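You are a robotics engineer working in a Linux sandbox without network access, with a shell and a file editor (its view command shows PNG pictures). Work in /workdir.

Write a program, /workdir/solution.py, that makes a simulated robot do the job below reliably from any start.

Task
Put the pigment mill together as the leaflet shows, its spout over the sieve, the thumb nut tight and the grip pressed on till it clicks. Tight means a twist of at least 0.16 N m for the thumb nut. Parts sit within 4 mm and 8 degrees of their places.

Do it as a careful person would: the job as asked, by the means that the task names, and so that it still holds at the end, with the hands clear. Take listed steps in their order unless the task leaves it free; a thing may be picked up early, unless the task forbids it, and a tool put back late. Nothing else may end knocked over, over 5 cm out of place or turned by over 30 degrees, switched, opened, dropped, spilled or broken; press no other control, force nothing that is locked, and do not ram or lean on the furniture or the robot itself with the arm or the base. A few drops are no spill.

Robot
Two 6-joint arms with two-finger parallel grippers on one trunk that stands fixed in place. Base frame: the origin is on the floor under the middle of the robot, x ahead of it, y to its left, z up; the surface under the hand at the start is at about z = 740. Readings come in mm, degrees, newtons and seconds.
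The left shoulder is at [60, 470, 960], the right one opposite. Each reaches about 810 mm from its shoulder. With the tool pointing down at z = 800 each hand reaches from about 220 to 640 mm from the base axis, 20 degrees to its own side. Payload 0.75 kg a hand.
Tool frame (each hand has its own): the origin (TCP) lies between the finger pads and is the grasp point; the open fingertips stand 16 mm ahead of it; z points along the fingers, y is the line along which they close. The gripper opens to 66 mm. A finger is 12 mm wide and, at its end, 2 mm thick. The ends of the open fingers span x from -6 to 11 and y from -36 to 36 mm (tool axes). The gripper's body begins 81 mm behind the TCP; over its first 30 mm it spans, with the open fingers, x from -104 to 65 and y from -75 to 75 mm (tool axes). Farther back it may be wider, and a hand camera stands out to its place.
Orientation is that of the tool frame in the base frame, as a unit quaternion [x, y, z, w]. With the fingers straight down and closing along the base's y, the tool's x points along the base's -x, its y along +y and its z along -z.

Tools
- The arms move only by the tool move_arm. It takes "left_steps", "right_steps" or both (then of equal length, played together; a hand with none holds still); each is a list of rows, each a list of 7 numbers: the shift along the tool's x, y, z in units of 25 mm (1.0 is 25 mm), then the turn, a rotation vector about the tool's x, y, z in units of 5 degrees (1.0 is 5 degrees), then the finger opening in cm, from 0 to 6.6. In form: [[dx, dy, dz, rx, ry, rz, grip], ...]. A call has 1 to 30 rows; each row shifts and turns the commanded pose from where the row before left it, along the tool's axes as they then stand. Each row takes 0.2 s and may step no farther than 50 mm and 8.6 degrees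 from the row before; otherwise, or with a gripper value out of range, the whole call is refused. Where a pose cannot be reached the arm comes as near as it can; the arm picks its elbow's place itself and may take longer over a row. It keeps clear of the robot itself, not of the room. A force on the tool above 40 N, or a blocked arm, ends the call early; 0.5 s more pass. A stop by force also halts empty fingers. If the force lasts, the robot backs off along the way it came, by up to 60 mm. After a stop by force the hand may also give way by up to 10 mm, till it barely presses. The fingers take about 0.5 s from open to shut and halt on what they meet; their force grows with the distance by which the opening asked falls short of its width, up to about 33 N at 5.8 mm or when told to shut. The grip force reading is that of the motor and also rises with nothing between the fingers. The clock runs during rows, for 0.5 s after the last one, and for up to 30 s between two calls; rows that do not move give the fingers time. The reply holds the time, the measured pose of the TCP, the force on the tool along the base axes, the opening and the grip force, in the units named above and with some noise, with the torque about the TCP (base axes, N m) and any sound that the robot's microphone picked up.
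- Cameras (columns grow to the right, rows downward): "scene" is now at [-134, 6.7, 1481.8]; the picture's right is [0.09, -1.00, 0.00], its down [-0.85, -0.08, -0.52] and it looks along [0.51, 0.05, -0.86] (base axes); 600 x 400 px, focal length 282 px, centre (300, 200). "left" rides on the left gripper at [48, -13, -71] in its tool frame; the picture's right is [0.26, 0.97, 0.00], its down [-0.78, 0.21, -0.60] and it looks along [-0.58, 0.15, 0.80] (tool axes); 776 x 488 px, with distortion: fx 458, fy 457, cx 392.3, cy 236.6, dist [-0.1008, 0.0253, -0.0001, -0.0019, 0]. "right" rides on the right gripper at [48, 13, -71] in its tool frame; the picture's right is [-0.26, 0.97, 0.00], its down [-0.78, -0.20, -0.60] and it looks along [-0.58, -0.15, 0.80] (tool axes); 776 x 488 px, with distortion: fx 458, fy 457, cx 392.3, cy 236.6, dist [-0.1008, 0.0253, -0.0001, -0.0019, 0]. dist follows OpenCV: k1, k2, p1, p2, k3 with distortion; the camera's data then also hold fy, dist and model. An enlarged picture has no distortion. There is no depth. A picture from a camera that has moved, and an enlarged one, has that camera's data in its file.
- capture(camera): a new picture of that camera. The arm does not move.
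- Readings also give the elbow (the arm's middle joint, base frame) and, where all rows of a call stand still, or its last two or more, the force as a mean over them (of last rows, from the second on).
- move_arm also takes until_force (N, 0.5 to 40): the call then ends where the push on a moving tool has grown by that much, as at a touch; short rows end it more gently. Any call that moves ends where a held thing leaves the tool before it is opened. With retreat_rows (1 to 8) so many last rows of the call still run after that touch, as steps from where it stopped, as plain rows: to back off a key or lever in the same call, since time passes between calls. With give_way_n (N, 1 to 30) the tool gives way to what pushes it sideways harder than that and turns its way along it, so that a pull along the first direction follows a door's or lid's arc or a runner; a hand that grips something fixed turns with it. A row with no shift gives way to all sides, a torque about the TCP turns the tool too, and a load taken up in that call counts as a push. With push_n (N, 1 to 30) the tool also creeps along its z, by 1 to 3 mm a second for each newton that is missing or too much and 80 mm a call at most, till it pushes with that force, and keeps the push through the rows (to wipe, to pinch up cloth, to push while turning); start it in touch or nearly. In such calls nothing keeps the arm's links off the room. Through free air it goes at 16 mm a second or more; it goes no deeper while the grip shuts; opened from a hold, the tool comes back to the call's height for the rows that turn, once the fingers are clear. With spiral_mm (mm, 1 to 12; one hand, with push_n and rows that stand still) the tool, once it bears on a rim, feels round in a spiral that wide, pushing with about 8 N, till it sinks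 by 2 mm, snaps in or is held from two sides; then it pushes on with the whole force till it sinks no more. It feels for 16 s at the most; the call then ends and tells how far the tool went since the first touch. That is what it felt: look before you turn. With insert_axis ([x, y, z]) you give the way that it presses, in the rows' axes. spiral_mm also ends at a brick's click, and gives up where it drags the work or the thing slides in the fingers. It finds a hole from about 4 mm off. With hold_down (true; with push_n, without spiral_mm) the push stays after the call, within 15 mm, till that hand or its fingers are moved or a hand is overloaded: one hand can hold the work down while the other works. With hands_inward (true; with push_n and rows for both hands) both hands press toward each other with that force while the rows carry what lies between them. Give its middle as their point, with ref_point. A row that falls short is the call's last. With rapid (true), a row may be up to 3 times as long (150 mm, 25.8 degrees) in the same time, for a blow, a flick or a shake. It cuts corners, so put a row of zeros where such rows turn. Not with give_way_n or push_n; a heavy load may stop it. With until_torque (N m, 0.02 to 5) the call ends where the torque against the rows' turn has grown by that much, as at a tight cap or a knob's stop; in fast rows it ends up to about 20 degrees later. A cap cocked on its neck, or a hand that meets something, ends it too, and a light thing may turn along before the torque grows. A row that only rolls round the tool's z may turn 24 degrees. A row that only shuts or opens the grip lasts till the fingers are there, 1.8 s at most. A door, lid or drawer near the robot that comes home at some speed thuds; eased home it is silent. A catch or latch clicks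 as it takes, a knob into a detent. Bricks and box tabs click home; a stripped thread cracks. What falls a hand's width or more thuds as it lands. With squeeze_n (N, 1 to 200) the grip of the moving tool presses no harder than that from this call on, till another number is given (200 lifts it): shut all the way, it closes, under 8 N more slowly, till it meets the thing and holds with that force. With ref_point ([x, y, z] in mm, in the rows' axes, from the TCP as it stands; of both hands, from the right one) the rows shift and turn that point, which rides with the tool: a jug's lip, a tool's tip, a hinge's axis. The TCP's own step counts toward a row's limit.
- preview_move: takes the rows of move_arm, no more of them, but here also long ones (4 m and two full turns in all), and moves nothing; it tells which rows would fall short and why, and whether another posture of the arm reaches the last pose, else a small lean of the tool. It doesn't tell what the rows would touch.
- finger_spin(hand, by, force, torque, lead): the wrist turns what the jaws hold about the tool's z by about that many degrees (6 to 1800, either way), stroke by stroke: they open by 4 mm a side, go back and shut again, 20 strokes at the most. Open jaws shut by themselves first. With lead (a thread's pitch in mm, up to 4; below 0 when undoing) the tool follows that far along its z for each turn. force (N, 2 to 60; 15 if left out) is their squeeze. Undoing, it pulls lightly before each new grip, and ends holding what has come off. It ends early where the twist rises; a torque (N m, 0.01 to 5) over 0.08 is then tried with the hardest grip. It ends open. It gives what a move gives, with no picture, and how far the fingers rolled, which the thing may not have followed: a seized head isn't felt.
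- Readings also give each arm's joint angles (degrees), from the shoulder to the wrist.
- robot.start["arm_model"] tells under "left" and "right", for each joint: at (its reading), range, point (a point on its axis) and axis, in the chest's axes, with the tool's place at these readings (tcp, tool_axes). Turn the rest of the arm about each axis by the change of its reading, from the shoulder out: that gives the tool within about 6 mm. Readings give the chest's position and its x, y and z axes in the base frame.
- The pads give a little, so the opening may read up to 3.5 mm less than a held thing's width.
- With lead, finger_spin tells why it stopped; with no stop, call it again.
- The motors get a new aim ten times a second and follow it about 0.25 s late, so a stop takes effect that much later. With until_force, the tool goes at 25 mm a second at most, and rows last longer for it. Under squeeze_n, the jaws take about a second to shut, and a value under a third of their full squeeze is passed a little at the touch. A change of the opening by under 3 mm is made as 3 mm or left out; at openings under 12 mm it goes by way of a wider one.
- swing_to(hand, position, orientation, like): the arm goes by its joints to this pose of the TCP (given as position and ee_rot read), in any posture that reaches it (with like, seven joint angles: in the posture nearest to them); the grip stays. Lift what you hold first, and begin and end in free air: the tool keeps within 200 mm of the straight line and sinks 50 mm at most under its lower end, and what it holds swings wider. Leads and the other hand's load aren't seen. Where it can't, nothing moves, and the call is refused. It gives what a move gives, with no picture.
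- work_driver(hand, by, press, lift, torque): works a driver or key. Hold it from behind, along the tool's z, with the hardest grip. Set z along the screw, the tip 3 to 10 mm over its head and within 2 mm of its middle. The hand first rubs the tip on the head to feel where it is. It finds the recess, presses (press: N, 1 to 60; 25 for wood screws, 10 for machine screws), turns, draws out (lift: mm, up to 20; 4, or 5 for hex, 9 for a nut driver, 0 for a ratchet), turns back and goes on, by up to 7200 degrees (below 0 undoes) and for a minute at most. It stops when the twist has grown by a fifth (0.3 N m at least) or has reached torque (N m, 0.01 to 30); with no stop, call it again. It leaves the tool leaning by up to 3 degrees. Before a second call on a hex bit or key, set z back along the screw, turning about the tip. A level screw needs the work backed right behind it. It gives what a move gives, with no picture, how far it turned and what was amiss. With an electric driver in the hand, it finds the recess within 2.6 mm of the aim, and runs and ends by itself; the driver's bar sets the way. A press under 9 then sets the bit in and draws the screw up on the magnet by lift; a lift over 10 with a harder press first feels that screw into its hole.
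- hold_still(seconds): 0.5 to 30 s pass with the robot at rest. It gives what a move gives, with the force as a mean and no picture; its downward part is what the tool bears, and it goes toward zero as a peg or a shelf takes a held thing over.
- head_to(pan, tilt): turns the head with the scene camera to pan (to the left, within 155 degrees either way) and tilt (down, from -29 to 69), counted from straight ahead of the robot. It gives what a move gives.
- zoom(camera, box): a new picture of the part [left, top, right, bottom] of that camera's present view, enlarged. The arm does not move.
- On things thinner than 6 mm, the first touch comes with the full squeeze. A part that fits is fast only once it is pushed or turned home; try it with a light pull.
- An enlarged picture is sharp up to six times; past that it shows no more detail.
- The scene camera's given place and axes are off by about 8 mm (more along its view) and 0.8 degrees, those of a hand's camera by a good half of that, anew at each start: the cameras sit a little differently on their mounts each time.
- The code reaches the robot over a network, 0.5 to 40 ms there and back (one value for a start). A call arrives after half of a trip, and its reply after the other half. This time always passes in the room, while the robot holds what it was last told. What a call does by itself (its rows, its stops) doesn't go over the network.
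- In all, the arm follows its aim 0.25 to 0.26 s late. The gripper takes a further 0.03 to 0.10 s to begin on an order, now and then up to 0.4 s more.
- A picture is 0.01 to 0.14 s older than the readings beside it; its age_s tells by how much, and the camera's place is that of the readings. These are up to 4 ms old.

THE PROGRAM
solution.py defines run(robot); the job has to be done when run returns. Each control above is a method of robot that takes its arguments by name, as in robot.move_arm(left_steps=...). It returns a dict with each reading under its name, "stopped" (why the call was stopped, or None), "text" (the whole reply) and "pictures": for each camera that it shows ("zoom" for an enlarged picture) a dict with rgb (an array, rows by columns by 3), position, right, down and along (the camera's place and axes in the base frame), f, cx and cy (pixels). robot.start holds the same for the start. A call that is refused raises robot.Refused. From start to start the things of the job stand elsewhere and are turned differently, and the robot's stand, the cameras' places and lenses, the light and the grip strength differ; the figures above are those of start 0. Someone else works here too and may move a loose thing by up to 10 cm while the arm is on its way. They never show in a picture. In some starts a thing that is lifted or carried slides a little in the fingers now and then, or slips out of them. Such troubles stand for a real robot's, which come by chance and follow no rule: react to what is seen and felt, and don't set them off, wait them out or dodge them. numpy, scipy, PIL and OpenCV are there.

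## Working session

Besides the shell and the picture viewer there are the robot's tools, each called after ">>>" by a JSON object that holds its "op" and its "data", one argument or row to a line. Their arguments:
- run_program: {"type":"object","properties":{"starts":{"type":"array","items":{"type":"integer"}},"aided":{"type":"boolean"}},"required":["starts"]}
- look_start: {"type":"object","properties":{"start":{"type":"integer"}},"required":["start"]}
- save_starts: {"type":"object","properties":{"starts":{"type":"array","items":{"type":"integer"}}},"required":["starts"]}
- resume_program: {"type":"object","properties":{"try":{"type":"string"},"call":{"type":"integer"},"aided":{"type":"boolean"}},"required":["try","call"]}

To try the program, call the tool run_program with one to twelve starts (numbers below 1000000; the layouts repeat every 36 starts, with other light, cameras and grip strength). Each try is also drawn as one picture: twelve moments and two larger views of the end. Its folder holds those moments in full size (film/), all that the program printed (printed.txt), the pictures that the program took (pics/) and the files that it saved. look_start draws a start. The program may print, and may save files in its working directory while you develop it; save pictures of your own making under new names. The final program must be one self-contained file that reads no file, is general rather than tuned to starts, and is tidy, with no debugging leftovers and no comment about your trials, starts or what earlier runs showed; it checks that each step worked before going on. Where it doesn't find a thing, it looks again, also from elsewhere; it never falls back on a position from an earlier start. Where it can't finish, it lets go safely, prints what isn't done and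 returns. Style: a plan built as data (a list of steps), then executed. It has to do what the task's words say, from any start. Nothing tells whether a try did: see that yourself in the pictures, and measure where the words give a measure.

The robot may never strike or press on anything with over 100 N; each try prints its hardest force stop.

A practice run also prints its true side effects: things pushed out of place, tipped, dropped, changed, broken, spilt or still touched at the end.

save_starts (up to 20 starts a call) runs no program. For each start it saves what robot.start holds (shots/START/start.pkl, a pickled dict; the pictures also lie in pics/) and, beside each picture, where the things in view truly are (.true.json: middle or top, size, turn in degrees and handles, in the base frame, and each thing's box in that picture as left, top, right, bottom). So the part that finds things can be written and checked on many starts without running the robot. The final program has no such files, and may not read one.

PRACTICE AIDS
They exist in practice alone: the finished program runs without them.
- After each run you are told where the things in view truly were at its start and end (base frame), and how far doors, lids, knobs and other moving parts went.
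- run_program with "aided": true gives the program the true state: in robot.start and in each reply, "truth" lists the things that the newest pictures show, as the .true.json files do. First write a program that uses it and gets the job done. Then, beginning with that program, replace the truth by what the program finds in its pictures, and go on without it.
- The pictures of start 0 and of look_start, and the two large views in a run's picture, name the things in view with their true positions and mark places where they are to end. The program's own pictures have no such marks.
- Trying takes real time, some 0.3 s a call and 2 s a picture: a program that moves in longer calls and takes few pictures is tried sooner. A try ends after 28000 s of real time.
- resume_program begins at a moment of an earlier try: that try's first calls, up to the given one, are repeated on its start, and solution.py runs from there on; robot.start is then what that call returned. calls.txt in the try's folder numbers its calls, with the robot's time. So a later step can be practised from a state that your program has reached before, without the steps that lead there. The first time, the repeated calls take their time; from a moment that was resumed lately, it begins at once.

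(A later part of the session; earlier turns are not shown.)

```bash
cd /workdir; cat src/c_shapes.py src/d_arm.py
```

```text
# ----------------------------------------------------------------------------
# The mill, its surroundings and the gripper. The stand's frame has its origin
# on the spindle at the board's top, and x toward the ring.
# ----------------------------------------------------------------------------

TABLE_HEIGHT = 740.0
BOARD_THICKNESS = 12.0
BOARD = rectangle(-365, 435, -180, 120)
RING = (88.3, 0.0)
PIN = (-78.6, 0.0)
SPINDLE_TOP = 167.0
PIN_TOP = 36.0
THREAD_START = 8.4
PITCH = 1.25
WIDE_OPEN = 66.0


def box(x0, x1, y0, y1, z0, z1):
    return bore(rectangle(x0, x1, y0, y1), z0, z1)


def stand_shape():
    s = Shape().prism(rectangle(-54.6, 134.7, -54.5, 54.5), 0, 10.4, top=0.4, foot=0.4, sides=0)
    s.lathe([(31.1, 11.8), (31.1, 17.2)], [1, 1], RING, bore(polygon(26.05, 20) + RING, 0, 30))
    s.circle(26.05, 17.2, RING).circle(26.05, 11.8, RING)
    s.lathe([(34, 11.8), (19.25, 23), (19.25, 65.8), (32, 65.8), (32, 69.8)], [0.5, 1, 0, 1, 1])
    s.prism(square(16), 69.8, 97).loop(at_height(square(12), 100), 0.5)
    s.solid(np.vstack([at_height(square(16), 97), at_height(square(12), 100)]))
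    return s.lathe([(3.68, 100), (3.68, 164.7), (2.6, SPINDLE_TOP)], [0, 0, 2], weight=2.5)


def bracket_shape():
    s = Shape()
    for (x, dx), dy in itertools.product(((-56.3, -1), (136.6, 1)), (-1, 1)):
        angle = (x, 56.25 * dy) + np.array([(10.1, 10.1), (-25, 10.1), (-25, 0), (0, 0), (0, -25), (10.1, -25)]) * (dx, dy)
        s.loop(at_height(angle, 6)).loop(at_height(angle, 0), 0.5)
        s.block(angle[[0, 1, 2, 3]], 0, 6).block(angle[[0, 3, 4, 5]], 0, 6)
    return s


def board_shape():
    return Shape().prism(BOARD, -BOARD_THICKNESS, 0, foot=0.5, sides=0)


def keep_out_shape():
    """The crank's rests, and room left to the leaflet behind the board and to the clutter beside it."""
    s = Shape().solid(box(241, 256, 38, 92, 0, 10)).solid(box(339, 354, 38, 92, 0, 10))
    s.solid(np.vstack([at_height(rectangle(-220, 300, 200, 420), -12), at_height(rectangle(-220, 300, 255, 420), 265)]))
    return s.solid(np.vstack([at_height(rectangle(-900, -435, -190, 200), -12), at_height(rectangle(-900, -490, -130, 140), 130)]))


def cup_shape():
    s = Shape().lathe([(25.35, 0), (25.35, 33.7)], [0.4, 1], hollow=bore(polygon(22.1, 20), 3.5, 60))
    return s.circle(22.1, 33.7).circle(22.1, 3.5, weight=0.2)


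def sieve_shape():
    s = Shape().lathe([(20.6, 0), (20.6, 7.1), (26.1, 7.1), (26.1, 20.1)], [1, 0, 1, 1], hollow=bore(polygon(22.6, 20), 9.2, 60))
    return s.circle(22.6, 20.1).circle(22.6, 9.3, weight=0.7)


PAN_CORNERS = np.linspace(14, 346, 19)


def pan_shape():
    s = Shape()
    arc = np.c_[np.cos(np.radians(PAN_CORNERS)), np.sin(np.radians(PAN_CORNERS))]
    for radius, z, weight in ((52.5, 22.4, 1), (49.2, 22.4, 0.6), (49.2, 4.6, 0.6), (52.3, 0, 0.8)):
        for a, b in zip(at_height(arc * radius, z), at_height(arc[1:] * radius, z)):
            s.line(a, b, weight)
    for side in (-1, 1):
        outer, inner = 14.5 * side, 11.8 * side
        for y, z in ((outer, 0), (outer, 18.75), (inner, 18.75), (inner, 4.6)):
            s.line((52, y, z), (78.2, y, z))
        s.line((78.2, outer, 0), (78.2, outer, 18.75)).line((78.2, inner, 4.6), (78.2, inner, 18.75))
    s.line((78.2, -14.5, 0), (78.2, 14.5, 0)).line((78.2, -11.8, 4.6), (78.2, 11.8, 4.6))
    s.solid(box(50, 78.2, -14.5, 14.5, 0, 18.75), box(0, 99, -11.8, 11.8, 4.6, 60))
    s.block(arc * 52.5, 0, 22.4, bore(arc * 49.2, 4.6, 60))
    return s.loop(at_height(square(16.9), 4.6), 1.5)


def bed_stone_shape():
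    s = Shape().lathe([(29.1, 0), (29.1, 30.7), (28.05, 31.3)], [1, 1, 0.6])
    return s.loop(at_height(square(16.65), 31.3), 2.5).loop(at_height(square(16.65), 0), 1.5)


def runner_shape():
    s = Shape().lathe([(29.0, 0), (29.0, 23.95)], [1, 1]).circle(4.4, 0)
    return s.prism(square(23.6), 23.95, 33.85, foot=0.5, sides=0.5).loop(at_height(square(10), 33.85))


def crank_shape():
    s = Shape().prism(square(37.95), 0, 11.7, hollow=bore(square(25.2), -9, 30))
    s.loop(at_height(square(25.2), 11.7)).loop(at_height(square(25.2), 0))
    s.prism(rectangle(-88.4, -18.95, -9, 9), 0, 11.2)
    s.solid(box(18.95, 26, -9, 9, 0, 11.2))
    s.lathe([(15.95, 0), (15.95, 14.2), (10, 17.5)], [1, 0.4, 0], (39.6, 0))
    return s.lathe([(3.95, 11.2), (3.95, 33), (1.9, PIN_TOP)], [0, 0, 1], PIN, weight=2)


def collar_shape():
    return Shape().lathe([(17.12, 0), (17.12, 13.95)], [1, 1]).circle(4.4, 13.95).circle(4.4, 0)


def nut_shape():
    s = Shape().prism(polygon(16.3, 12), 5, 17.1, sides=0.25).circle(4.1, 17.1).circle(4.1, 0)
    return s.lathe([(9.3, 0), (9.3, 5)], [1, 0])


def grip_shape():
    return Shape().lathe([(11.1, 0), (11.15, 24), (13.6, 32.6), (13.55, 44.6), (7.85, 50.6)], [1, 0, 0, 0.4, 0.7]).circle(4.3, 0)


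BLADE_TIP = at_height(rectangle(-2.8, 7.1, 0, 1.75), 16)
BLADE_ROOT = at_height(rectangle(-21.2, 17.1, 5.1, 24.5), -35)
FINGER_ROOT = (-28, 23, 5, 30, -70, -30)


def finger_shape(side):
    """The finger on this side of the tool's y, measured from its pad."""
    tip, root = BLADE_TIP * (1, side, 1), BLADE_ROOT * (1, side, 1)
    s = Shape().line(tip[1], tip[0]).line(tip[0], root[0]).line(tip[1], tip[2]).line(tip[2], 0.2 * tip[2] + 0.8 * root[2])
    s.solid(np.vstack([tip, root])).solid(box(*FINGER_ROOT) * (1, side, 1))
    s.slack = -0.6
    return s


def hand_boxes(side):
    """The rail, the motor, the camera and the bracket opposite it, in the tool's frame."""
    return [(-26, 26, -76, 76, -100, -70), (-30, 30, -28, 28, -165, -100),
            (26, 68, 13 * side - 16, 13 * side + 16, -90, -60), (-112, -30, -30, 30, -150, -100)]


def skin(x0, x1, y0, y1, z0, z1, spacing=15):
    """Points spread over the faces of a box."""
    lines = [np.linspace(a, b, int(np.ceil((b - a) / spacing)) + 1) for a, b in ((x0, x1), (y0, y1), (z0, z1))]
    points = np.stack(np.meshgrid(*lines), -1).reshape(-1, 3)
    return points[((points == points.min(0)) | (points == points.max(0))).any(1)]


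def gripper_feelers(side, opening):
    """Points on the gripper, each with the room that it wants around it."""
    tip, root = (np.vstack([quad, (quad + np.roll(quad, 1, 0))[1::2] / 2]) for quad in (BLADE_TIP, BLADE_ROOT))
    finger = [np.c_[tip + t * (root - tip), np.full(6, 0.3 + 2.5 * t)] for t in (0, 0.12, 0.25, 0.45, 0.7, 1)]
    finger = np.vstack(finger + [np.insert(skin(*FINGER_ROOT, spacing=18), 3, 4, 1)]) + (0, opening / 2, 0, 0)
    hand = np.insert(np.vstack([skin(*b) for b in hand_boxes(side)]), 3, 8, 1)
    return np.vstack([finger, finger * (1, -1, 1, 1), hand])


def tool_turn(azimuth, tilt):
    """The tool pointing down, then tilted toward the azimuth with its camera underneath."""
    return rz(azimuth) @ ry(-tilt) @ ry(180)


class Part(Frame):
    """A part of the mill, with its place on the stand and the ways to hold it.

    seat: its foot in the stand's frame. base: the part that locates it there, if not the stand.
    symmetry: the turn after which it is the same, 0 if round. play: how far it can sit off its seat (mm, degrees).
    entry: how far above the seat it begins to fit closely; clear: where it is free of everything.
    holds: (point between the pads, tool azimuths, width there); pad: how far out on the fingers that point lies."""

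    def __init__(self, name, shape, mass, seat, base, symmetry, play, entry, clear, holds, pad):
        super().__init__(np.eye(4), shape=shape)
        self.name, self.mass, self.seat, self.base = name, mass, shift(*seat), base
        self.symmetry, self.play, self.entry, self.clear = symmetry, play, entry, clear
        self.height = shape.corners[:, 2].max()
        self.radius = norm(shape.corners[:, :2], axis=1).max()
        self.middle = np.array([0, 0, self.height / 2])
        self.hold, self.pad = holds[0][0], pad
        self.found = self.seated = False
        grasps, kinds, widths = [], [], []
        for i, (point, azimuths, width) in enumerate(holds):
            for azimuth, tilt in itertools.product(azimuths, np.arange(-135, 136, 7.5)):
                grasps.append(self.grasp(azimuth, tilt, point))
                kinds.append((i, tilt, azimuth % symmetry if symmetry else 0))
                widths.append(width)
        self.grasps, self.widths = np.array(grasps), np.array(widths)
        self.kinds = np.unique(np.round(kinds, 3), axis=0, return_inverse=True)[1].ravel()

    @property
    def centre(self):
        return apply(self.world, self.middle)

    def grasp(self, azimuth, tilt, point=None):
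        """The tool's pose in the part's frame."""
        return shift(*(self.hold if point is None else point)) @ tool_turn(azimuth, tilt) @ shift(-1.5, 0, -self.pad)

    def nearest(self, target):
        """The target, turned about its axis as far toward the part's present turn as its symmetry allows."""
        yaw = twist(inv(target) @ self.world)
        return target @ rz(round(yaw / self.symmetry) * self.symmetry if self.symmetry else yaw)


def mill_parts():
    facets = (PAN_CORNERS[2:-1] + PAN_CORNERS[1:-2]) / 2
    rim = [(apply(rz(a), (50.2, 0, 14.5)), (a - 90, a + 90), 3.3) for a in facets]

    def across(z, width, azimuths=range(0, 360, 15)):
        return [((0, 0, z), azimuths, width)]

    def spindle(z):
        return SPINDLE_TOP - z

    parts = [
        Part("cup", cup_shape(), 0.04, (*RING, 11.8), None, 0, (0.5, 1), 5.4, 5.4, across(22, 50.5), 4),
        Part("sieve", sieve_shape(), 0.04, (*RING, 38.5), "cup", 0, (1.0, 1), 7.1, 7.1, across(15, 52), 10.5),
        Part("pan", pan_shape(), 0.15, (0, 0, 70.3), None, 360, (0.3, 2), 29.7, spindle(70.3), rim, 9),
        Part("bed stone", bed_stone_shape(), 0.22, (0, 0, 75.7), None, 90, (0.25, 1), 24.3, spindle(75.7), across(21, 58), 4),
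        Part("runner stone", runner_shape(), 0.2, (0, 0, 107), None, 90, (0.4, 3), spindle(107), spindle(107), across(15, 58), 7),
        Part("crank", crank_shape(), 0.15, (0, 0, 131), "runner stone", 360, (0.7, 3), 9.85, spindle(131), across(9.5, 38, (0, 180)), 12),
        Part("collar", collar_shape(), 0.09, (0, 0, 143), None, 0, (0.35, 1), spindle(143), spindle(143), across(9.5, 34), 12),
        Part("thumb nut", nut_shape(), 0.07, (0, 0, 157), None, 0, (0.2, 5), spindle(157), spindle(157), across(11.5, 31.5, range(15, 360, 30)), 10.5),
        Part("grip", grip_shape(), 0.02, (*PIN, 142.7), "crank", 0, (0.7, 1), PIN_TOP - 11.7, PIN_TOP - 11.7, across(15, 22.2), 9),
    ]
    return {part.name: part for part in parts}


# ----------------------------------------------------------------------------
# The arms. Their joints are soft, have friction and read a little wrong, so
# each is led past its goal, and the readings are corrected by what the camera sees.
# ----------------------------------------------------------------------------

UPPER_ARM, FOREARM, HAND, ELBOW_SET = 305.85, 300.0, 199.7, 11.227
LOWEST = np.array([-80, -90, 29, -165, 14, -168.0])
HIGHEST = np.array([110, 63, 165, 165, 119, 168.0])
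PARKED = np.array([0, -42, 115, 0, 105, 0.0])


class Trouble(Exception):
    """Something did not go as planned; the step may be tried again."""


def spins(axis, angles):
    R = np.zeros(np.shape(angles) + (3, 3))
    i, j = (axis + 1) % 3, (axis + 2) % 3
    R[..., axis, axis] = 1
    R[..., i, i] = R[..., j, j] = np.cos(np.radians(angles))
    R[..., j, i] = np.sin(np.radians(angles))
    R[..., i, j] = -R[..., j, i]
    return R


def shoulder_of(side):
    return np.array([60, -470.0 * side, 960])


def forward(side, q):
    """The tool's pose, the elbow and the wrist for joint angles (any number of sets)."""
    q = np.moveaxis(np.asarray(q, float), -1, 0)
    waist = spins(2, side * q[0])
    elbow = shoulder_of(side) + (waist @ spins(1, q[1] + ELBOW_SET))[..., 2] * UPPER_ARM
    forearm = waist @ spins(1, q[1] + q[2])
    wrist = elbow + forearm[..., 2] * FOREARM
    T = np.zeros(q[0].shape + (4, 4))
    T[..., :3, :3] = forearm @ spins(2, side * q[3]) @ spins(1, q[4]) @ spins(2, side * q[5])
    T[..., :3, 3], T[..., 3, 3] = wrist + T[..., :3, 2] * HAND, 1
    return T, elbow, wrist


def backward(side, T):
    """Joint angles for tool poses; the elbow is straight where they are out of reach."""
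    x, y, z = np.moveaxis(T[..., :3, 3] - T[..., :3, 2] * HAND - shoulder_of(side), -1, 0)
    span = np.sqrt(x * x + y * y + z * z)
    waist, slope = np.degrees(np.arctan2(y, x)), np.degrees(np.arctan2(np.hypot(x, y), z))
    upper, lower = (np.degrees(np.arccos(np.clip((a * a + span * span - b * b) / (2 * a * span), -1, 1)))
                    for a, b in ((UPPER_ARM, FOREARM), (FOREARM, UPPER_ARM)))
    M = np.swapaxes(spins(2, waist) @ spins(1, slope + lower), -1, -2) @ T[..., :3, :3]
    wrist = np.degrees([side * np.arctan2(M[..., 1, 2], M[..., 0, 2]), np.arccos(np.clip(M[..., 2, 2], -1, 1)),
                        side * np.arctan2(M[..., 2, 1], -M[..., 2, 0])])
    return np.stack([side * waist, slope - upper - ELBOW_SET, upper + lower + ELBOW_SET, *wrist], -1)


def strain(q):
    """How awkward postures are: near a joint's end, stretched, or with a straight wrist."""
    room = np.minimum(q - LOWEST, HIGHEST - q)
    cost = (np.maximum(1 - room / (15, 8, 40, 40, 16, 30), 0) ** 2) @ (2, 2, 4, 2, 2, 2)
    return np.where(room.min(-1) < 0, np.inf, cost)


def eased(count):
    """Shares of a way for so many rows, starting and ending slowly."""
    speed = np.minimum(np.minimum(np.arange(count) + 0.5, count - 0.5 - np.arange(count)), 3)
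    return np.cumsum(speed) / speed.sum()


class Arm:
    # Each joint's lag in degrees: a fixed share and a share for each metre of the lever that gravity has on it.
    SAG = np.array([[0, 0.04, -0.1, 0.15, -0.06, 0], [0, -2.5, -1.1, -3.0, -2.5, 0]])
    FRICTION = np.array([[0.26, -0.15, 0.1, 0.14, 0.1, 0.36], [0, 1.73, 1.0, 0, 0, 0]])
    SAG_PER_KG = np.array([0, -2.7, -3.0, -7.0, -3.5, 0])
    CALIBRATION_SPREAD = np.r_[[3.0] * 6, [1.5] * 3, [0.3] * 3, 10, 10, 4, 0.3, 0.3, 0.6]

    def __init__(self, link, name):
        self.link, self.name, self.side = link, name, -1 if name == "left" else 1
        self.calibration, self.sightings, self.trim = np.zeros(18), [], np.eye(4)
        self.tool = Frame(np.eye(4), shape=Shape())
        for limits in hand_boxes(self.side):
            self.tool.shape.solid(box(*limits))
        self.fingers = [Frame(np.eye(4), parent=self.tool, shape=finger_shape(side)) for side in (-1, 1)]
        self.limb = Shape().solid(box(-38, 38, -38, 38, -40, 335))
        self.held, self.opening, self.push = None, WIDE_OPEN, 0.0
        self.way, self.extra = np.zeros(6), np.zeros((2, 6))
        self.read(link.robot.start)
        self.aim = forward(self.side, self.q)[0]
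        picture = link.robot.start["pictures"][name]
        self.camera = Frame(inv(self.aim) @ camera_pose(picture), parent=self.tool)
        self.lens = View(picture, self.camera)

    def read(self, reply):
        """Takes in the readings, using the tool's pose to refine the joint angles."""
        q = np.delete(reply[self.name + "_joint angles"], 2)
        told = pose(reply[self.name + "_position"], Rotation.from_quat(reply[self.name + "_ee_rot"]).as_matrix())
        poses = forward(self.side, q + 0.01 * np.eye(7, 6, -1))[0]
        weights = np.repeat([0.6, 1.0], 3)
        J = np.array([gap(poses[0], T) for T in poses[1:]]).T * 100 * weights[:, None]
        self.q = q + np.linalg.solve(J.T @ J + np.eye(6), J.T @ (gap(poses[0], told) * weights))
        self.width = reply[self.name + "_width"]
        self.tool.T = self.tool_at(self.q)
        for finger, side in zip(self.fingers, (-1, 1)):
            finger.T = shift(y=side * self.width / 2)

    def corrections(self, calibration=None):
        c = self.calibration if calibration is None else calibration
        shoulder = pose(shoulder_of(self.side))
        return nudge(shoulder, c[12:]) @ inv(shoulder), c[:6], nudge(np.eye(4), c[6:12])

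    def tool_at(self, q):
        """Where the tool truly is when the joints read q."""
        base, offsets, tip = self.corrections()
        return self.trim @ base @ forward(self.side, q + offsets)[0] @ tip

    def joints_for(self, T):
        base, offsets, tip = self.corrections()
        return backward(self.side, inv(self.trim @ base) @ T @ inv(tip)) - offsets

    def calibrate(self, seen, focus):
        """Learns from the tool's pose as seen against something at the focus."""
        self.sightings.append((self.q, seen, pose(focus)))

        def misses(calibration):
            base, offsets, tip = self.corrections(calibration)
            tools = base @ forward(self.side, np.array([s[0] for s in self.sightings]) + offsets)[0] @ tip
            gaps = [gap(mark, T @ inv(true) @ mark) for T, (_, true, mark) in zip(tools, self.sightings)]
            return np.r_[np.ravel(np.array(gaps) / np.repeat([0.5, 0.15], 3)), calibration / self.CALIBRATION_SPREAD]

        result = least_squares(misses, self.calibration, loss="soft_l1", f_scale=2, x_scale=self.CALIBRATION_SPREAD, ftol=1e-4)
        self.calibration, self.trim = result.x, np.eye(4)
        self.tool.T = self.tool_at(self.q)
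        log(self.name, 'calibration', self.calibration, 'rms', np.sqrt((result.fun[:-18].reshape(-1, 6) ** 2).mean(0)) * np.repeat([0.5, 0.15], 3))  #DEV

    def set_trim(self, seen):
        """Makes the model agree with the tool's pose as seen, for the small moves that follow."""
        self.trim = seen @ inv(self.tool_at(self.q)) @ self.trim
        self.tool.T = self.tool_at(self.q)

    def feelers(self, q, opening, load=None):
        """Points on the arm and on a load (given in the tool's frame) for each posture, with their radii."""
        q = np.atleast_2d(q)
        tools = self.tool_at(q)
        own = gripper_feelers(self.side, opening)
        if load is not None:
            own = np.vstack([own, np.insert(load, 3, 1.0, 1)])
        _, elbow, wrist = forward(self.side, q + self.calibration[:6])
        joints = (np.broadcast_to(shoulder_of(self.side), elbow.shape), elbow, wrist)
        limbs = [a + t * (b - a) for a, b in zip(joints, joints[1:]) for t in np.linspace(0.25, 1, 7)]
        points = own[:, :3] @ np.swapaxes(tools[:, :3, :3], 1, 2) + tools[:, None, :3, 3]
        return np.concatenate([points, np.stack(limbs, 1)], 1), np.r_[own[:, 3], np.full(len(limbs), 52.0)]

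    def bodies(self, q=None):
        """The arm as solid things, as it stands or at joint angles q."""
        _, elbow, wrist = forward(self.side, (self.q if q is None else q) + self.calibration[:6])
        limbs = [Frame(pose(a) @ turn_onto(UP, b - a), shape=self.limb) for a, b in ((shoulder_of(self.side), elbow), (elbow, wrist))]
        if q is None:
            return [self.tool, *self.fingers, *limbs]
        tool = Frame(self.tool_at(q), shape=self.tool.shape)
        return [tool, *(Frame(f.T, parent=tool, shape=f.shape) for f in self.fingers), *limbs]

    def lead(self, q):
        """How far the command has to run ahead for the joints to slide on at q."""
        heights = forward(self.side, q + np.eye(7, 6, -1))[0][:, 2, 3]
        lever = (heights[0] - heights[1:]) / np.radians(1000)
        sag = self.SAG[0] + lever * (self.SAG[1] + self.SAG_PER_KG * ((self.held.mass if self.held else 0) - self.push / 9.8))
        friction = np.maximum(self.FRICTION[0] + np.abs(lever) * self.FRICTION[1], 0.1)
        return sag + friction * self.way + self.extra[0] + (self.extra[1] - self.extra[0]) * (self.way + 1) / 2

    def rows_to(self, target):
        """The rows that take the commanded pose to the target."""
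        step = gap(self.aim, target)
        count = int(max(norm(step[:3]) / 48, norm(step[3:]) / 8.3)) + 1
        rows, start = [], self.aim
        for i in range(1, count + 1):
            relative = inv(self.aim) @ nudge(start, step * i / count)
            row = np.round(np.r_[relative[:3, 3] / 25, rotvec(relative) / 5], 2)
            rows.append(row.tolist() + [round(float(self.opening) / 10, 2)])
            self.aim = self.aim @ nudge(np.eye(4), row * np.repeat([25, 5], 3))
        return rows

    def follow(self, path, rest=0, learn=True, **options):
        """Runs the joints through the path, one entry a row, then rests for some rows."""
        rows, last = [], self.q
        first = last  #DEV
        for q in path:
            self.way = np.clip(self.way + (q - last) / 0.04, -1, 1)
            rows += self.rows_to(forward(self.side, q + self.lead(q))[0])
            last = q
        rows += [[0.0] * 6 + [float(self.opening) / 10]] * rest
        for i in range(0, len(rows), 30):
            reply = self.link.call("move_arm", **{self.name + "_steps": rows[i:i + 30]}, **options)
            if reply["stopped"] and "until_torque" in options:
                return reply
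            if reply["stopped"]:
                self.take_stock()
                raise Trouble(f"the {self.name} arm was stopped: {reply['stopped']}")
        miss = last - self.q
        if np.abs(miss).max() > 4:
            log('fell short', miss, reply['text'][-600:])  #DEV
            self.take_stock()
            raise Trouble(f"the {self.name} arm fell short")
        if len(path): DEV.setdefault('lag', []).append((self.side, self.q, lag(self), self.way, last - first, self.held and (self.held.name, self.held.centre), learn, np.r_[reply[self.name + '_force'], reply[self.name + '_ft_torque']], self.push))  #DEV
        if learn and len(path):
            self.extra += np.clip(miss, -0.5, 0.5) * (np.abs(self.way) == 1) * (0.16 + 0.08 * np.outer((-1, 1), self.way))
        return reply

    def take_stock(self):
        """Sets the commanded pose to where the arm is."""
        self.way = np.zeros(6)
        self.aim = forward(self.side, self.q + self.lead(self.q))[0]
        try:
            self.link.call("swing_to", hand=self.name, position=self.aim[:3, 3].tolist(), like=np.insert(self.q, 2, 0).tolist(),
                           orientation=Rotation.from_matrix(self.aim[:3, :3]).as_quat().tolist())
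        except self.link.robot.Refused:
            self.link.call("hold_still", seconds=0.5)

    def run(self, corners, pace=1.0, rest=2):
        """Goes through joint postures, easing into each."""
        path, last = [], self.q
        for q in corners:
            tools = self.tool_at(np.linspace(last, q, 9))
            steps = np.array([gap(a, b) for a, b in zip(tools, tools[1:])]) * 8
            rows = max(norm(steps[:, :3], axis=1).max() / 36, norm(steps[:, 3:], axis=1).max() / 7.5, np.abs(q - last).max() / 9)
            path += [last + t * (q - last) for t in eased(int(rows / pace) + 3)]
            last = q
        self.follow(path, rest)

    def line(self, target, step=8.0, rest=1, learn=True, **options):
        """Goes straight to a tool pose, by at most step mm a row."""
        start = self.tool_at(self.q)
        way = gap(start, target)
        count = int(max(norm(way[:3]) / step, norm(way[3:]) / (0.4 * step))) + 2
        path = self.joints_for(np.array([nudge(start, way * t) for t in eased(count)]))
        if (path < LOWEST - (5, 5, 9, 5, 8, 4)).any() or (path > HIGHEST + 4).any():
            raise Trouble(f"the {self.name} arm cannot reach that")
        return self.follow(path, rest, learn, **options)

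    def settle(self, target, within=0.7, tries=4, step=8.0):
        """Goes straight to a tool pose in free air and corrects what is left."""
        for _ in range(tries):
            self.line(target, step)
            miss = gap(self.tool.T, target)
            log('  settle', miss)  #DEV
            if norm(miss[:3]) < within and norm(miss[3:]) < within:
                break

    def grip(self, opening, rest=1, **options):
        self.opening = opening
        return self.follow([], rest, **options)

    def look(self):
        return View(self.link.picture(self.name), self.camera)

    def close_up(self, target, radius):
        """An enlarged picture of the ball of this radius around the target."""
        size = self.lens.size
        half = min(radius * self.lens.f[0] / norm(target - self.camera.world[:3, 3]) / size[1], 0.5) * size
        middle = np.clip(self.lens.pixels(target), half, size - half)
        return View(self.link.picture(self.name, np.r_[middle - half, middle + half]), self.camera)


class Link:
    """The way to the robot; it hands each reply's readings to the arms."""

    def __init__(self, robot):
        self.robot = robot
        self.arms = [Arm(self, name) for name in ("left", "right")]
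        self.clicks = 0

    def call(self, control, **arguments):
        reply = getattr(self.robot, control)(**arguments)
        if "left_position" in reply:
            for arm in self.arms:
                arm.read(reply)
        self.clicks += "click" in reply["text"].lower()
        dev_reply(control, arguments, reply)  #DEV
        return reply

    def picture(self, camera, box=None):
        if box is None:
            return self.call("capture", camera=camera)["pictures"][camera]
        return self.call("zoom", camera=camera, box=[float(v) for v in box])["pictures"]["zoom"]
```

```bash
cd /workdir; cat src/e_plan.py src/f_find.py
```

```text
# ----------------------------------------------------------------------------
# Planning: grasps, places to look from and ways that touch nothing
# ----------------------------------------------------------------------------

BACK_OFF = 55.0
LIFT = 35.0
DETOUR = 4.0


def clearance(points, radii, things, cap=30.0):
    """For each set of points with radii, the least room between them and the things."""
    least = np.full(len(points), cap)
    low, high = (points - radii[:, None]).min(1) - cap, (points + radii[:, None]).max(1) + cap
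    for thing in things:
        corners = apply(thing.world, thing.shape.corners)
        first, last = corners.min(0), corners.max(0)
        sets = np.flatnonzero(((low < last) & (high > first)).all(1))
        outside = np.maximum(first - points[sets], points[sets] - last).max(2) - radii
        rows, columns = np.nonzero(outside < least[sets, None])
        if len(rows):
            room = thing.shape.clearance(apply(inv(thing.world), points[sets[rows], columns])) - radii[columns]
            np.minimum.at(least, sets[rows], room)
    return least


def opening_for(width):
    return np.minimum(width + 20, WIDE_OPEN)


class Station:
    """A pose in which a part can be taken or left, with what each grasp costs there."""

    def __init__(self, bench, part, T, rises, floor, turn=0.0):
        self.bench, self.part, self.T, self.rises = bench, part, T, rises
        self.costs, self.checked = {}, set()
        self.tools = T @ part.grasps
        for arm in bench.arms:
            corners = arm.tool.shape.corners
            lowest = (self.tools[:, 2, :3] @ corners.T).min(1) + self.tools[:, 2, 3]
            tilt = np.degrees(np.arccos(np.clip(-self.tools[:, 2, 2], -1, 1)))
            usable = np.flatnonzero((lowest > floor + 7) & (tilt < 100))
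            tools = self.tools[usable]
            ends = [tools, tools @ shift(z=-BACK_OFF), lifted(tools, rises[-1])] + [T @ rz(turn) @ inv(T) @ tools] * bool(turn)
            q = np.array([arm.joints_for(tools) for tools in ends])
            self.costs[arm] = np.full(len(self.tools), np.inf)
            self.costs[arm][usable] = (strain(q).max(0) + 0.6 * (tilt[usable] / 45) ** 2 + 3 * np.abs(self.tools[usable, 2, 1])
                                       + np.where(np.ptp(q, axis=0).max(1) > 40 + 2 * abs(turn), np.inf, 0))

    def check(self, arm):
        """Adds the cost of coming near other things."""
        self.checked.add(arm)
        others = self.bench.obstacles(self.part)
        here = Frame(self.T, shape=self.part.shape)
        width = self.part.widths[0]
        sweeps = [(shift(z=-back), 0, opening_for(width), others + [here]) for back in (0, 15, 35, BACK_OFF)]
        sweeps += [(np.eye(4), rise, width, others) for rise in self.rises]
        costs, room = self.costs[arm], np.full(len(self.tools), np.inf)
        for back, rise, opening, things in sweeps:
            left = np.flatnonzero((costs < 12) & (room > 0))
            if len(left):
                q = arm.joints_for(lifted(self.tools[left] @ back, rise))
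                room[left] = np.minimum(room[left], clearance(*arm.feelers(q, opening), things, cap=5.0))
        self.costs[arm] = np.where((costs < 12) & (room > 0), costs + 2 * (1 - np.minimum(room, 5) / 5) ** 2, np.inf)

    def by_kind(self, arm):
        least = np.full(self.part.kinds.max() + 1, np.inf)
        np.minimum.at(least, self.part.kinds, self.costs[arm])
        return least

    def best(self, arm, kind):
        return np.where(self.part.kinds == kind, self.costs[arm], np.inf).argmin()


def best_leg(start, end):
    """(cost, arm, kind of grasp) for taking a part from one station to another."""
    options = []
    for arm in start.costs:
        total = start.by_kind(arm) + end.by_kind(arm)
        options.append((total.min(), arm, total.argmin()))
    return min(options, key=lambda option: option[0])


def best_route(routes):
    """The cheapest of these lists of stations, as (cost, stations, legs)."""
    while True:
        legs = [[best_leg(a, b) for a, b in zip(route, route[1:])] for route in routes]
        costs = [sum(leg[0] for leg in own) + DETOUR * (len(own) - 1) for own in legs]
        i = int(np.argmin(costs))
        unchecked = [(station, leg[1]) for j, leg in enumerate(legs[i]) for station in routes[i][j:j + 2]
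                     if leg[1] not in station.checked]
        if not unchecked or not np.isfinite(costs[i]):
            return costs[i], routes[i], legs[i]
        station, arm = unchecked[0]
        station.check(arm)
        routes = [route for route, cost in zip(routes, costs) if np.isfinite(cost)]


class Bench:
    """What is known of the work place."""

    def __init__(self, link):
        self.link, self.arms, self.parts = link, link.arms, mill_parts()
        self.stand = Frame(np.eye(4), shape=stand_shape())
        self.board = Frame(np.eye(4), shape=board_shape())
        self.brackets = Frame(np.eye(4), self.board, bracket_shape())
        table = Shape().solid(box(150, 1100, -1200, 1200, 600, TABLE_HEIGHT))
        deck = Shape().solid(box(-400, 200, -580, 580, 600, 835))
        self.fixtures = [Frame(np.eye(4), shape=table), Frame(np.eye(4), shape=deck)]
        self.random = np.random.default_rng(0)

    def other(self, arm):
        return self.arms[arm is self.arms[0]]

    def obstacles(self, *without):
        return self.fixtures + [part for part in self.parts.values() if part.found and part not in without]

    def solids(self):
        """All that can hide something from a camera."""
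        parts = [part for part in self.parts.values() if part.found]
        return [self.stand, self.board, *parts, *self.arms[0].bodies(), *self.arms[1].bodies()]

    def seat(self, part):
        """Where the part is to end, going by the part that locates it."""
        base = self.parts.get(part.base)
        if base is not None and base.seated:
            return base.world @ inv(base.seat) @ part.seat
        return self.stand.world @ part.seat

    def set_seated(self, part):
        """Takes the part to be on its seat, turned as it was last seen."""
        seat = self.stand.world @ part.seat
        yaw = wrap(twist(inv(seat) @ part.world), part.symmetry) if part.symmetry else 0
        part.T, part.parent, part.seated = (self.seat(part) if part.name == "grip" else seat @ rz(yaw)), None, True

    def free_spots(self, part, count=10):
        """Points on the board where the part can be put down for a new grip."""
        low, high = BOARD.min(0) + part.radius + 15, BOARD.max(0) - part.radius - 15
        grid = np.stack(np.meshgrid(np.arange(low[0], high[0], 20), np.linspace(low[1], high[1], 10)), -1).reshape(-1, 2)
        spots = apply(self.board.world, at_height(grid, 0))
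        things = [thing for thing in self.obstacles(part)[2:] if thing is not self.board]
        room = clearance(spots[:, None] + 4 * UP, np.array([part.radius]), things, cap=70.0)
        chosen = []
        for i in np.argsort(norm(spots - self.stand.world[:3, 3], axis=1) / 25 - room):
            if room[i] > 12 and all(norm(spots[i] - other) > 75 for other in chosen):
                chosen.append(spots[i])
        return chosen[:count]

    def stages(self, part, lying):
        """Stations on the board, with the part upright or on its side."""
        if lying:
            posture = ry(90) @ pose(-part.middle)
            posture, yaws = lifted(posture, -apply(posture, part.shape.corners)[:, 2].min()), range(0, 360, 30)
        else:
            posture, yaws = np.eye(4), range(0, max(part.symmetry, 1), 30)
        return [Station(self, part, pose(spot) @ rz(yaw) @ posture, (LIFT,), spot[2])
                for spot in self.free_spots(part) for yaw in yaws]

    def route(self, part, turn):
        """The best way to bring a part to its seat and turn it there, directly or by way of the board: (stations, legs)."""
        here = Station(self, part, part.world, (LIFT,), TABLE_HEIGHT)
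        seats = [Station(self, part, self.seat(part) @ rz(yaw), (part.clear / 2, part.clear + 10), TABLE_HEIGHT + BOARD_THICKNESS, turn)
                 for yaw in ((0, 10, 20) if turn else (0,))]
        direct = [[here, seat] for seat in seats]
        best = best_route(direct)
        if best[0] > DETOUR + 1:
            stages = self.stages(part, lying=part.name == "grip" or lean(part.world) > 130)
            best = best_route(direct + [[here, stage, seat] for stage in stages for seat in seats])
        if not np.isfinite(best[0]):
            raise Trouble(f"no grip takes the {part.name} to its place")
        log('route', part.name, round(best[0], 2), [(round(c, 2), a.name) for c, a, k in best[2]], [s.T[:3, 3] for s in best[1]])  #DEV
        return best[1:]

    def turnable(self, arm, part, tools):
        """Which of a row of tool poses, a few degrees apart round the part, the arm can pass through."""
        q = arm.joints_for(tools)
        good = (strain(q) < 2.6) & (np.abs(np.diff(q, axis=0, prepend=q[:1])).max(1) < 14)
        if good.any():
            good[good] = clearance(*arm.feelers(q[good], opening_for(part.widths[0])), self.obstacles(part), cap=3.0) > 2
        return good

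    def best_stroke(self, part, handy):
        """The arm, the grasp to begin with and the angle of the longest clockwise stroke for a part on the spindle."""
        strokes, foot = [], lifted(self.seat(part), THREAD_START / 2)
        for arm, tilt in itertools.product(self.arms, np.arange(-45, 61, 3.75)):
            grasps = np.array([part.grasp(azimuth, tilt) for azimuth in range(720, 0, -5)])
            ends = np.flatnonzero(np.diff(np.r_[0, self.turnable(arm, part, foot @ grasps), 0])).reshape(-1, 2)
            strokes += [(arm, grasps[first], 5.0 * (last - 1 - first)) for first, last in ends]
        arm, grasp, angle = max(strokes, key=lambda s: s[2] * (1.15 if s[0] is handy else 1), default=(None, None, 0))
        if angle < 25:
            raise Trouble(f"no hand can turn the {part.name}")
        return arm, grasp, min(angle, 210.0)

    def viewpoints(self, arm, target, distances, tilts, margin, extra=()):
        """Postures that show the target just beyond the fingers: joint angles and lines of sight."""
        eye, sight = arm.camera.T[:3, 3], unit((-0.44, -0.11 * arm.side, 0.89))
        tools = np.array([pose(target) @ tool_turn(azimuth, tilt) @ pose(-eye - sight * distance)
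                          for azimuth in range(0, 360, 15) for tilt in tilts for distance in distances])
        q = arm.joints_for(tools)
        keep = strain(q) < 2
        if keep.any():
            keep[keep] = clearance(*arm.feelers(q[keep], WIDE_OPEN), self.obstacles() + list(extra), cap=margin + 1.0) > margin
        return q[keep], tools[keep, :3, :3] @ sight

    def way(self, arm, goal, margin):
        """Joint postures that lead the arm, with what it holds, to the goal."""
        things = self.obstacles(arm.held) + self.other(arm).bodies()
        load = None if arm.held is None else apply(arm.held.T, arm.held.shape.corners)
        opening = max(arm.width, arm.opening)
        ends = np.array([arm.q, goal])
        tips = arm.tool_at(ends)[:, :3, 3]

        def room(q):
            return clearance(*arm.feelers(q, opening, load), things, cap=margin + 1.0)

        slack = room(ends) - 1

        def free(q):
            away = norm(arm.tool_at(q)[:, None, :3, 3] - tips, axis=2)
            return room(q) >= np.minimum((slack + 0.15 * away).min(1), margin)

        def open_between(a, b):
            return free(np.linspace(a, b, int(np.abs(a - b) @ (9, 8, 7, 4, 4, 2) / 22) + 3)).all()

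        if open_between(*ends):
            return [goal]
        raised = np.array([arm.joints_for(lifted(arm.tool_at(q), rise)) for q in ends for rise in (30, 70, 130, 200)])
        blends = ends[0] + self.random.uniform(-0.1, 1.1, (70, 1)) * (ends[1] - ends[0])
        scatter = self.random.normal((0, -10, -5, 0, 0, 0), (12, 10, 12, 12, 14, 15), (70, 6))
        nodes = np.clip(np.vstack([raised, blends + scatter, PARKED]), LOWEST, HIGHEST)
        nodes = np.vstack([ends, nodes[free(nodes)]])
        places = arm.tool_at(nodes)[:, :3, 3]
        lengths = norm(places[:, None] - places, axis=2) + 1.5 * norm(nodes[:, None] - nodes, axis=2) + 60
        known = set()
        for _ in range(250):
            before = dijkstra(lengths, indices=1, return_predecessors=True)[1]
            if before[0] < 0:
                break
            chain = [0]
            while chain[-1] != 1:
                chain.append(before[chain[-1]])
            for a, b in zip(chain, chain[1:]):
                if (a, b) not in known and not open_between(nodes[a], nodes[b]):
                    lengths[a, b] = lengths[b, a] = 0
                    break
                known.add((a, b))
            else:
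                return list(nodes[chain[1:]])
        raise Trouble(f"no free way for the {arm.name} arm")

    def travel(self, arm, goal, margin=18.0):
        arm.trim = np.eye(4)
        if np.abs(goal - arm.q).max() > 1.5:
            arm.run(self.way(arm, goal, margin), pace=1.0 if arm.held is None else 0.7)

    def reach(self, arm, tool):
        arm.trim = np.eye(4)
        self.travel(arm, arm.joints_for(tool))

    def park(self, arm):
        if np.abs(arm.q - PARKED).max() > 3:
            self.travel(arm, PARKED, margin=30.0)
            arm.take_stock()


# ----------------------------------------------------------------------------
# Finding the stand and the parts
# ----------------------------------------------------------------------------


class Lookout:
    """Uses the head's camera to find the stand and the loose parts."""

    TILE = np.array([99, 66])

    def __init__(self, bench):
        self.bench, self.link, self.eye, self.wide = bench, bench.link, None, None

    def turn_head(self, pan, tilt):
        self.link.call("head_to", pan=float(pan), tilt=float(tilt))
        picture = self.link.picture("scene")
        self.eye = Frame(camera_pose(picture))
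        self.wide = View(picture, self.eye)

    def enlarged(self, points):
        """A view of these points, pieced together from enlarged pictures."""
        pixels = self.wide.pixels(points)
        counts = np.minimum(np.ceil(np.ptp(pixels, axis=0) / self.TILE), self.wide.size // self.TILE).astype(int)
        corner = np.clip(np.round((pixels.min(0) + pixels.max(0) - counts * self.TILE) / 2), 0, self.wide.size - counts * self.TILE)
        tiles = [[self.link.picture("scene", np.r_[corner + self.TILE * (i, j), corner + self.TILE * (i + 1, j + 1)])
                  for i in range(counts[0])] for j in range(counts[1])]
        picture = {**tiles[0][0], "rgb": np.vstack([np.hstack([tile["rgb"] for tile in row]) for row in tiles])}
        dev_save('mosaic', dict(pic=picture, eye=self.eye.T, board=self.bench.board.T))  #DEV
        return View(picture, self.eye)

    def work_area(self):
        edge = BOARD + np.sign(BOARD) * 110
        return apply(self.bench.board.world, np.vstack([at_height(edge, -BOARD_THICKNESS), at_height(edge, 30)]))

    def guess_stand(self, view, yaws):
        """The likeliest poses of the board with the stand on it."""
        board, stand = self.bench.board, self.bench.stand
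        height, guesses = TABLE_HEIGHT + BOARD_THICKNESS, []
        for x, y, yaw in itertools.product((400, 500, 600, 700), range(-300, 301, 100), yaws):
            board.T = stand.T = shift(x, y, height) @ rz(yaw)
            origin = view.pixels(stand.T[:3, 3])
            reach = norm(view.pixels(stand.T[:3, 3] + (0, 65, 0)) - origin)
            scores = sum(share * slide(view, *outline(view, body, (), 3, 120)[1:], reach, 2)
                         for body, share in ((stand, 0.4), (self.bench.brackets, 0.4), (board, 0.2)))
            score, offset = best_shifts(scores, 2, 1)[0]
            guesses.append((score, pose(level_point(view, origin + offset, height)) @ rz(yaw)))
        return [T for _, T in sorted(guesses, key=lambda guess: -guess[0])[:3]]

    def fit_stand(self, view, reaches, depths=(0,)):
        """Corrects the head camera's pose by the stand and the board; returns how well they match."""
        bench, start, results = self.bench, self.eye.T, []
        bodies = [bench.stand, bench.brackets, bench.board]
        for depth in depths:
            self.eye.T = pose(depth * unit(bench.stand.T[:3, 3] - start[:3, 3])) @ start
            scores = fit([(view, body) for body in bodies], {self.eye: (15, 2.5)}, bodies, reaches, most=250)
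            results.append((np.mean([score for score, _ in scores]), self.eye.T))
        score, self.eye.T = max(results, key=lambda result: result[0])
        log('fit_stand', np.array([r[0] for r in results]))  #DEV
        return score

    def find_stand(self):
        bench = self.bench
        for pan, tilt, spread in ((0, 50, 10), (0, 44, 40), (15, 50, 40), (-15, 50, 40)):
            self.turn_head(pan, tilt)
            told = self.eye.T
            corners = self.wide.pixels(box(300, 750, -550, 550, 750, 850))
            view = View(self.link.picture("scene", np.clip(np.r_[corners.min(0), corners.max(0)], 0, np.tile(self.wide.size, 2))), self.eye)
            for T in self.guess_stand(view, -90 + np.arange(-spread, spread + 1, 5)):
                bench.board.T, bench.stand.T, self.eye.T = T, T, told
                self.fit_stand(view, (8, 6, 4, 3, 2), depths=range(-45, 46, 15))
                close = self.enlarged(self.work_area())
                score = self.fit_stand(close, (10, 8, 6, 4, 2, 2), depths=(-8, 0, 8))
                dev_draw('stand', close, [bench.stand, bench.brackets, bench.board], (), (score,))  #DEV
                if score > 0.55:
                    self.anchor(told)
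                    bench.fixtures += [bench.board, bench.brackets, bench.stand, Frame(np.eye(4), bench.board, keep_out_shape())]
                    return close
        raise Trouble("the stand was not found")

    def anchor(self, told):
        """Moves the camera and the stand together, level, to agree with the line that the camera is said to look along."""
        step = gap(self.eye.T, told)
        step[:3] -= 0.9 * told[:3, 2] * step[2] / told[2, 2]
        move = nudge(self.eye.T, step * (1, 1, 0, 0, 0, 0.5)) @ inv(self.eye.T)
        for frame in (self.eye, self.bench.board, self.bench.stand):
            frame.T = move @ frame.T
        log('stand', self.bench.stand.T[:3, 3], heading(self.bench.stand.T[:3, 0]), 'eye', gap(told, self.eye.T))  #DEV

    def find_parts(self, parts, view=None):
        dev_find(self, parts, view)  #DEV
```

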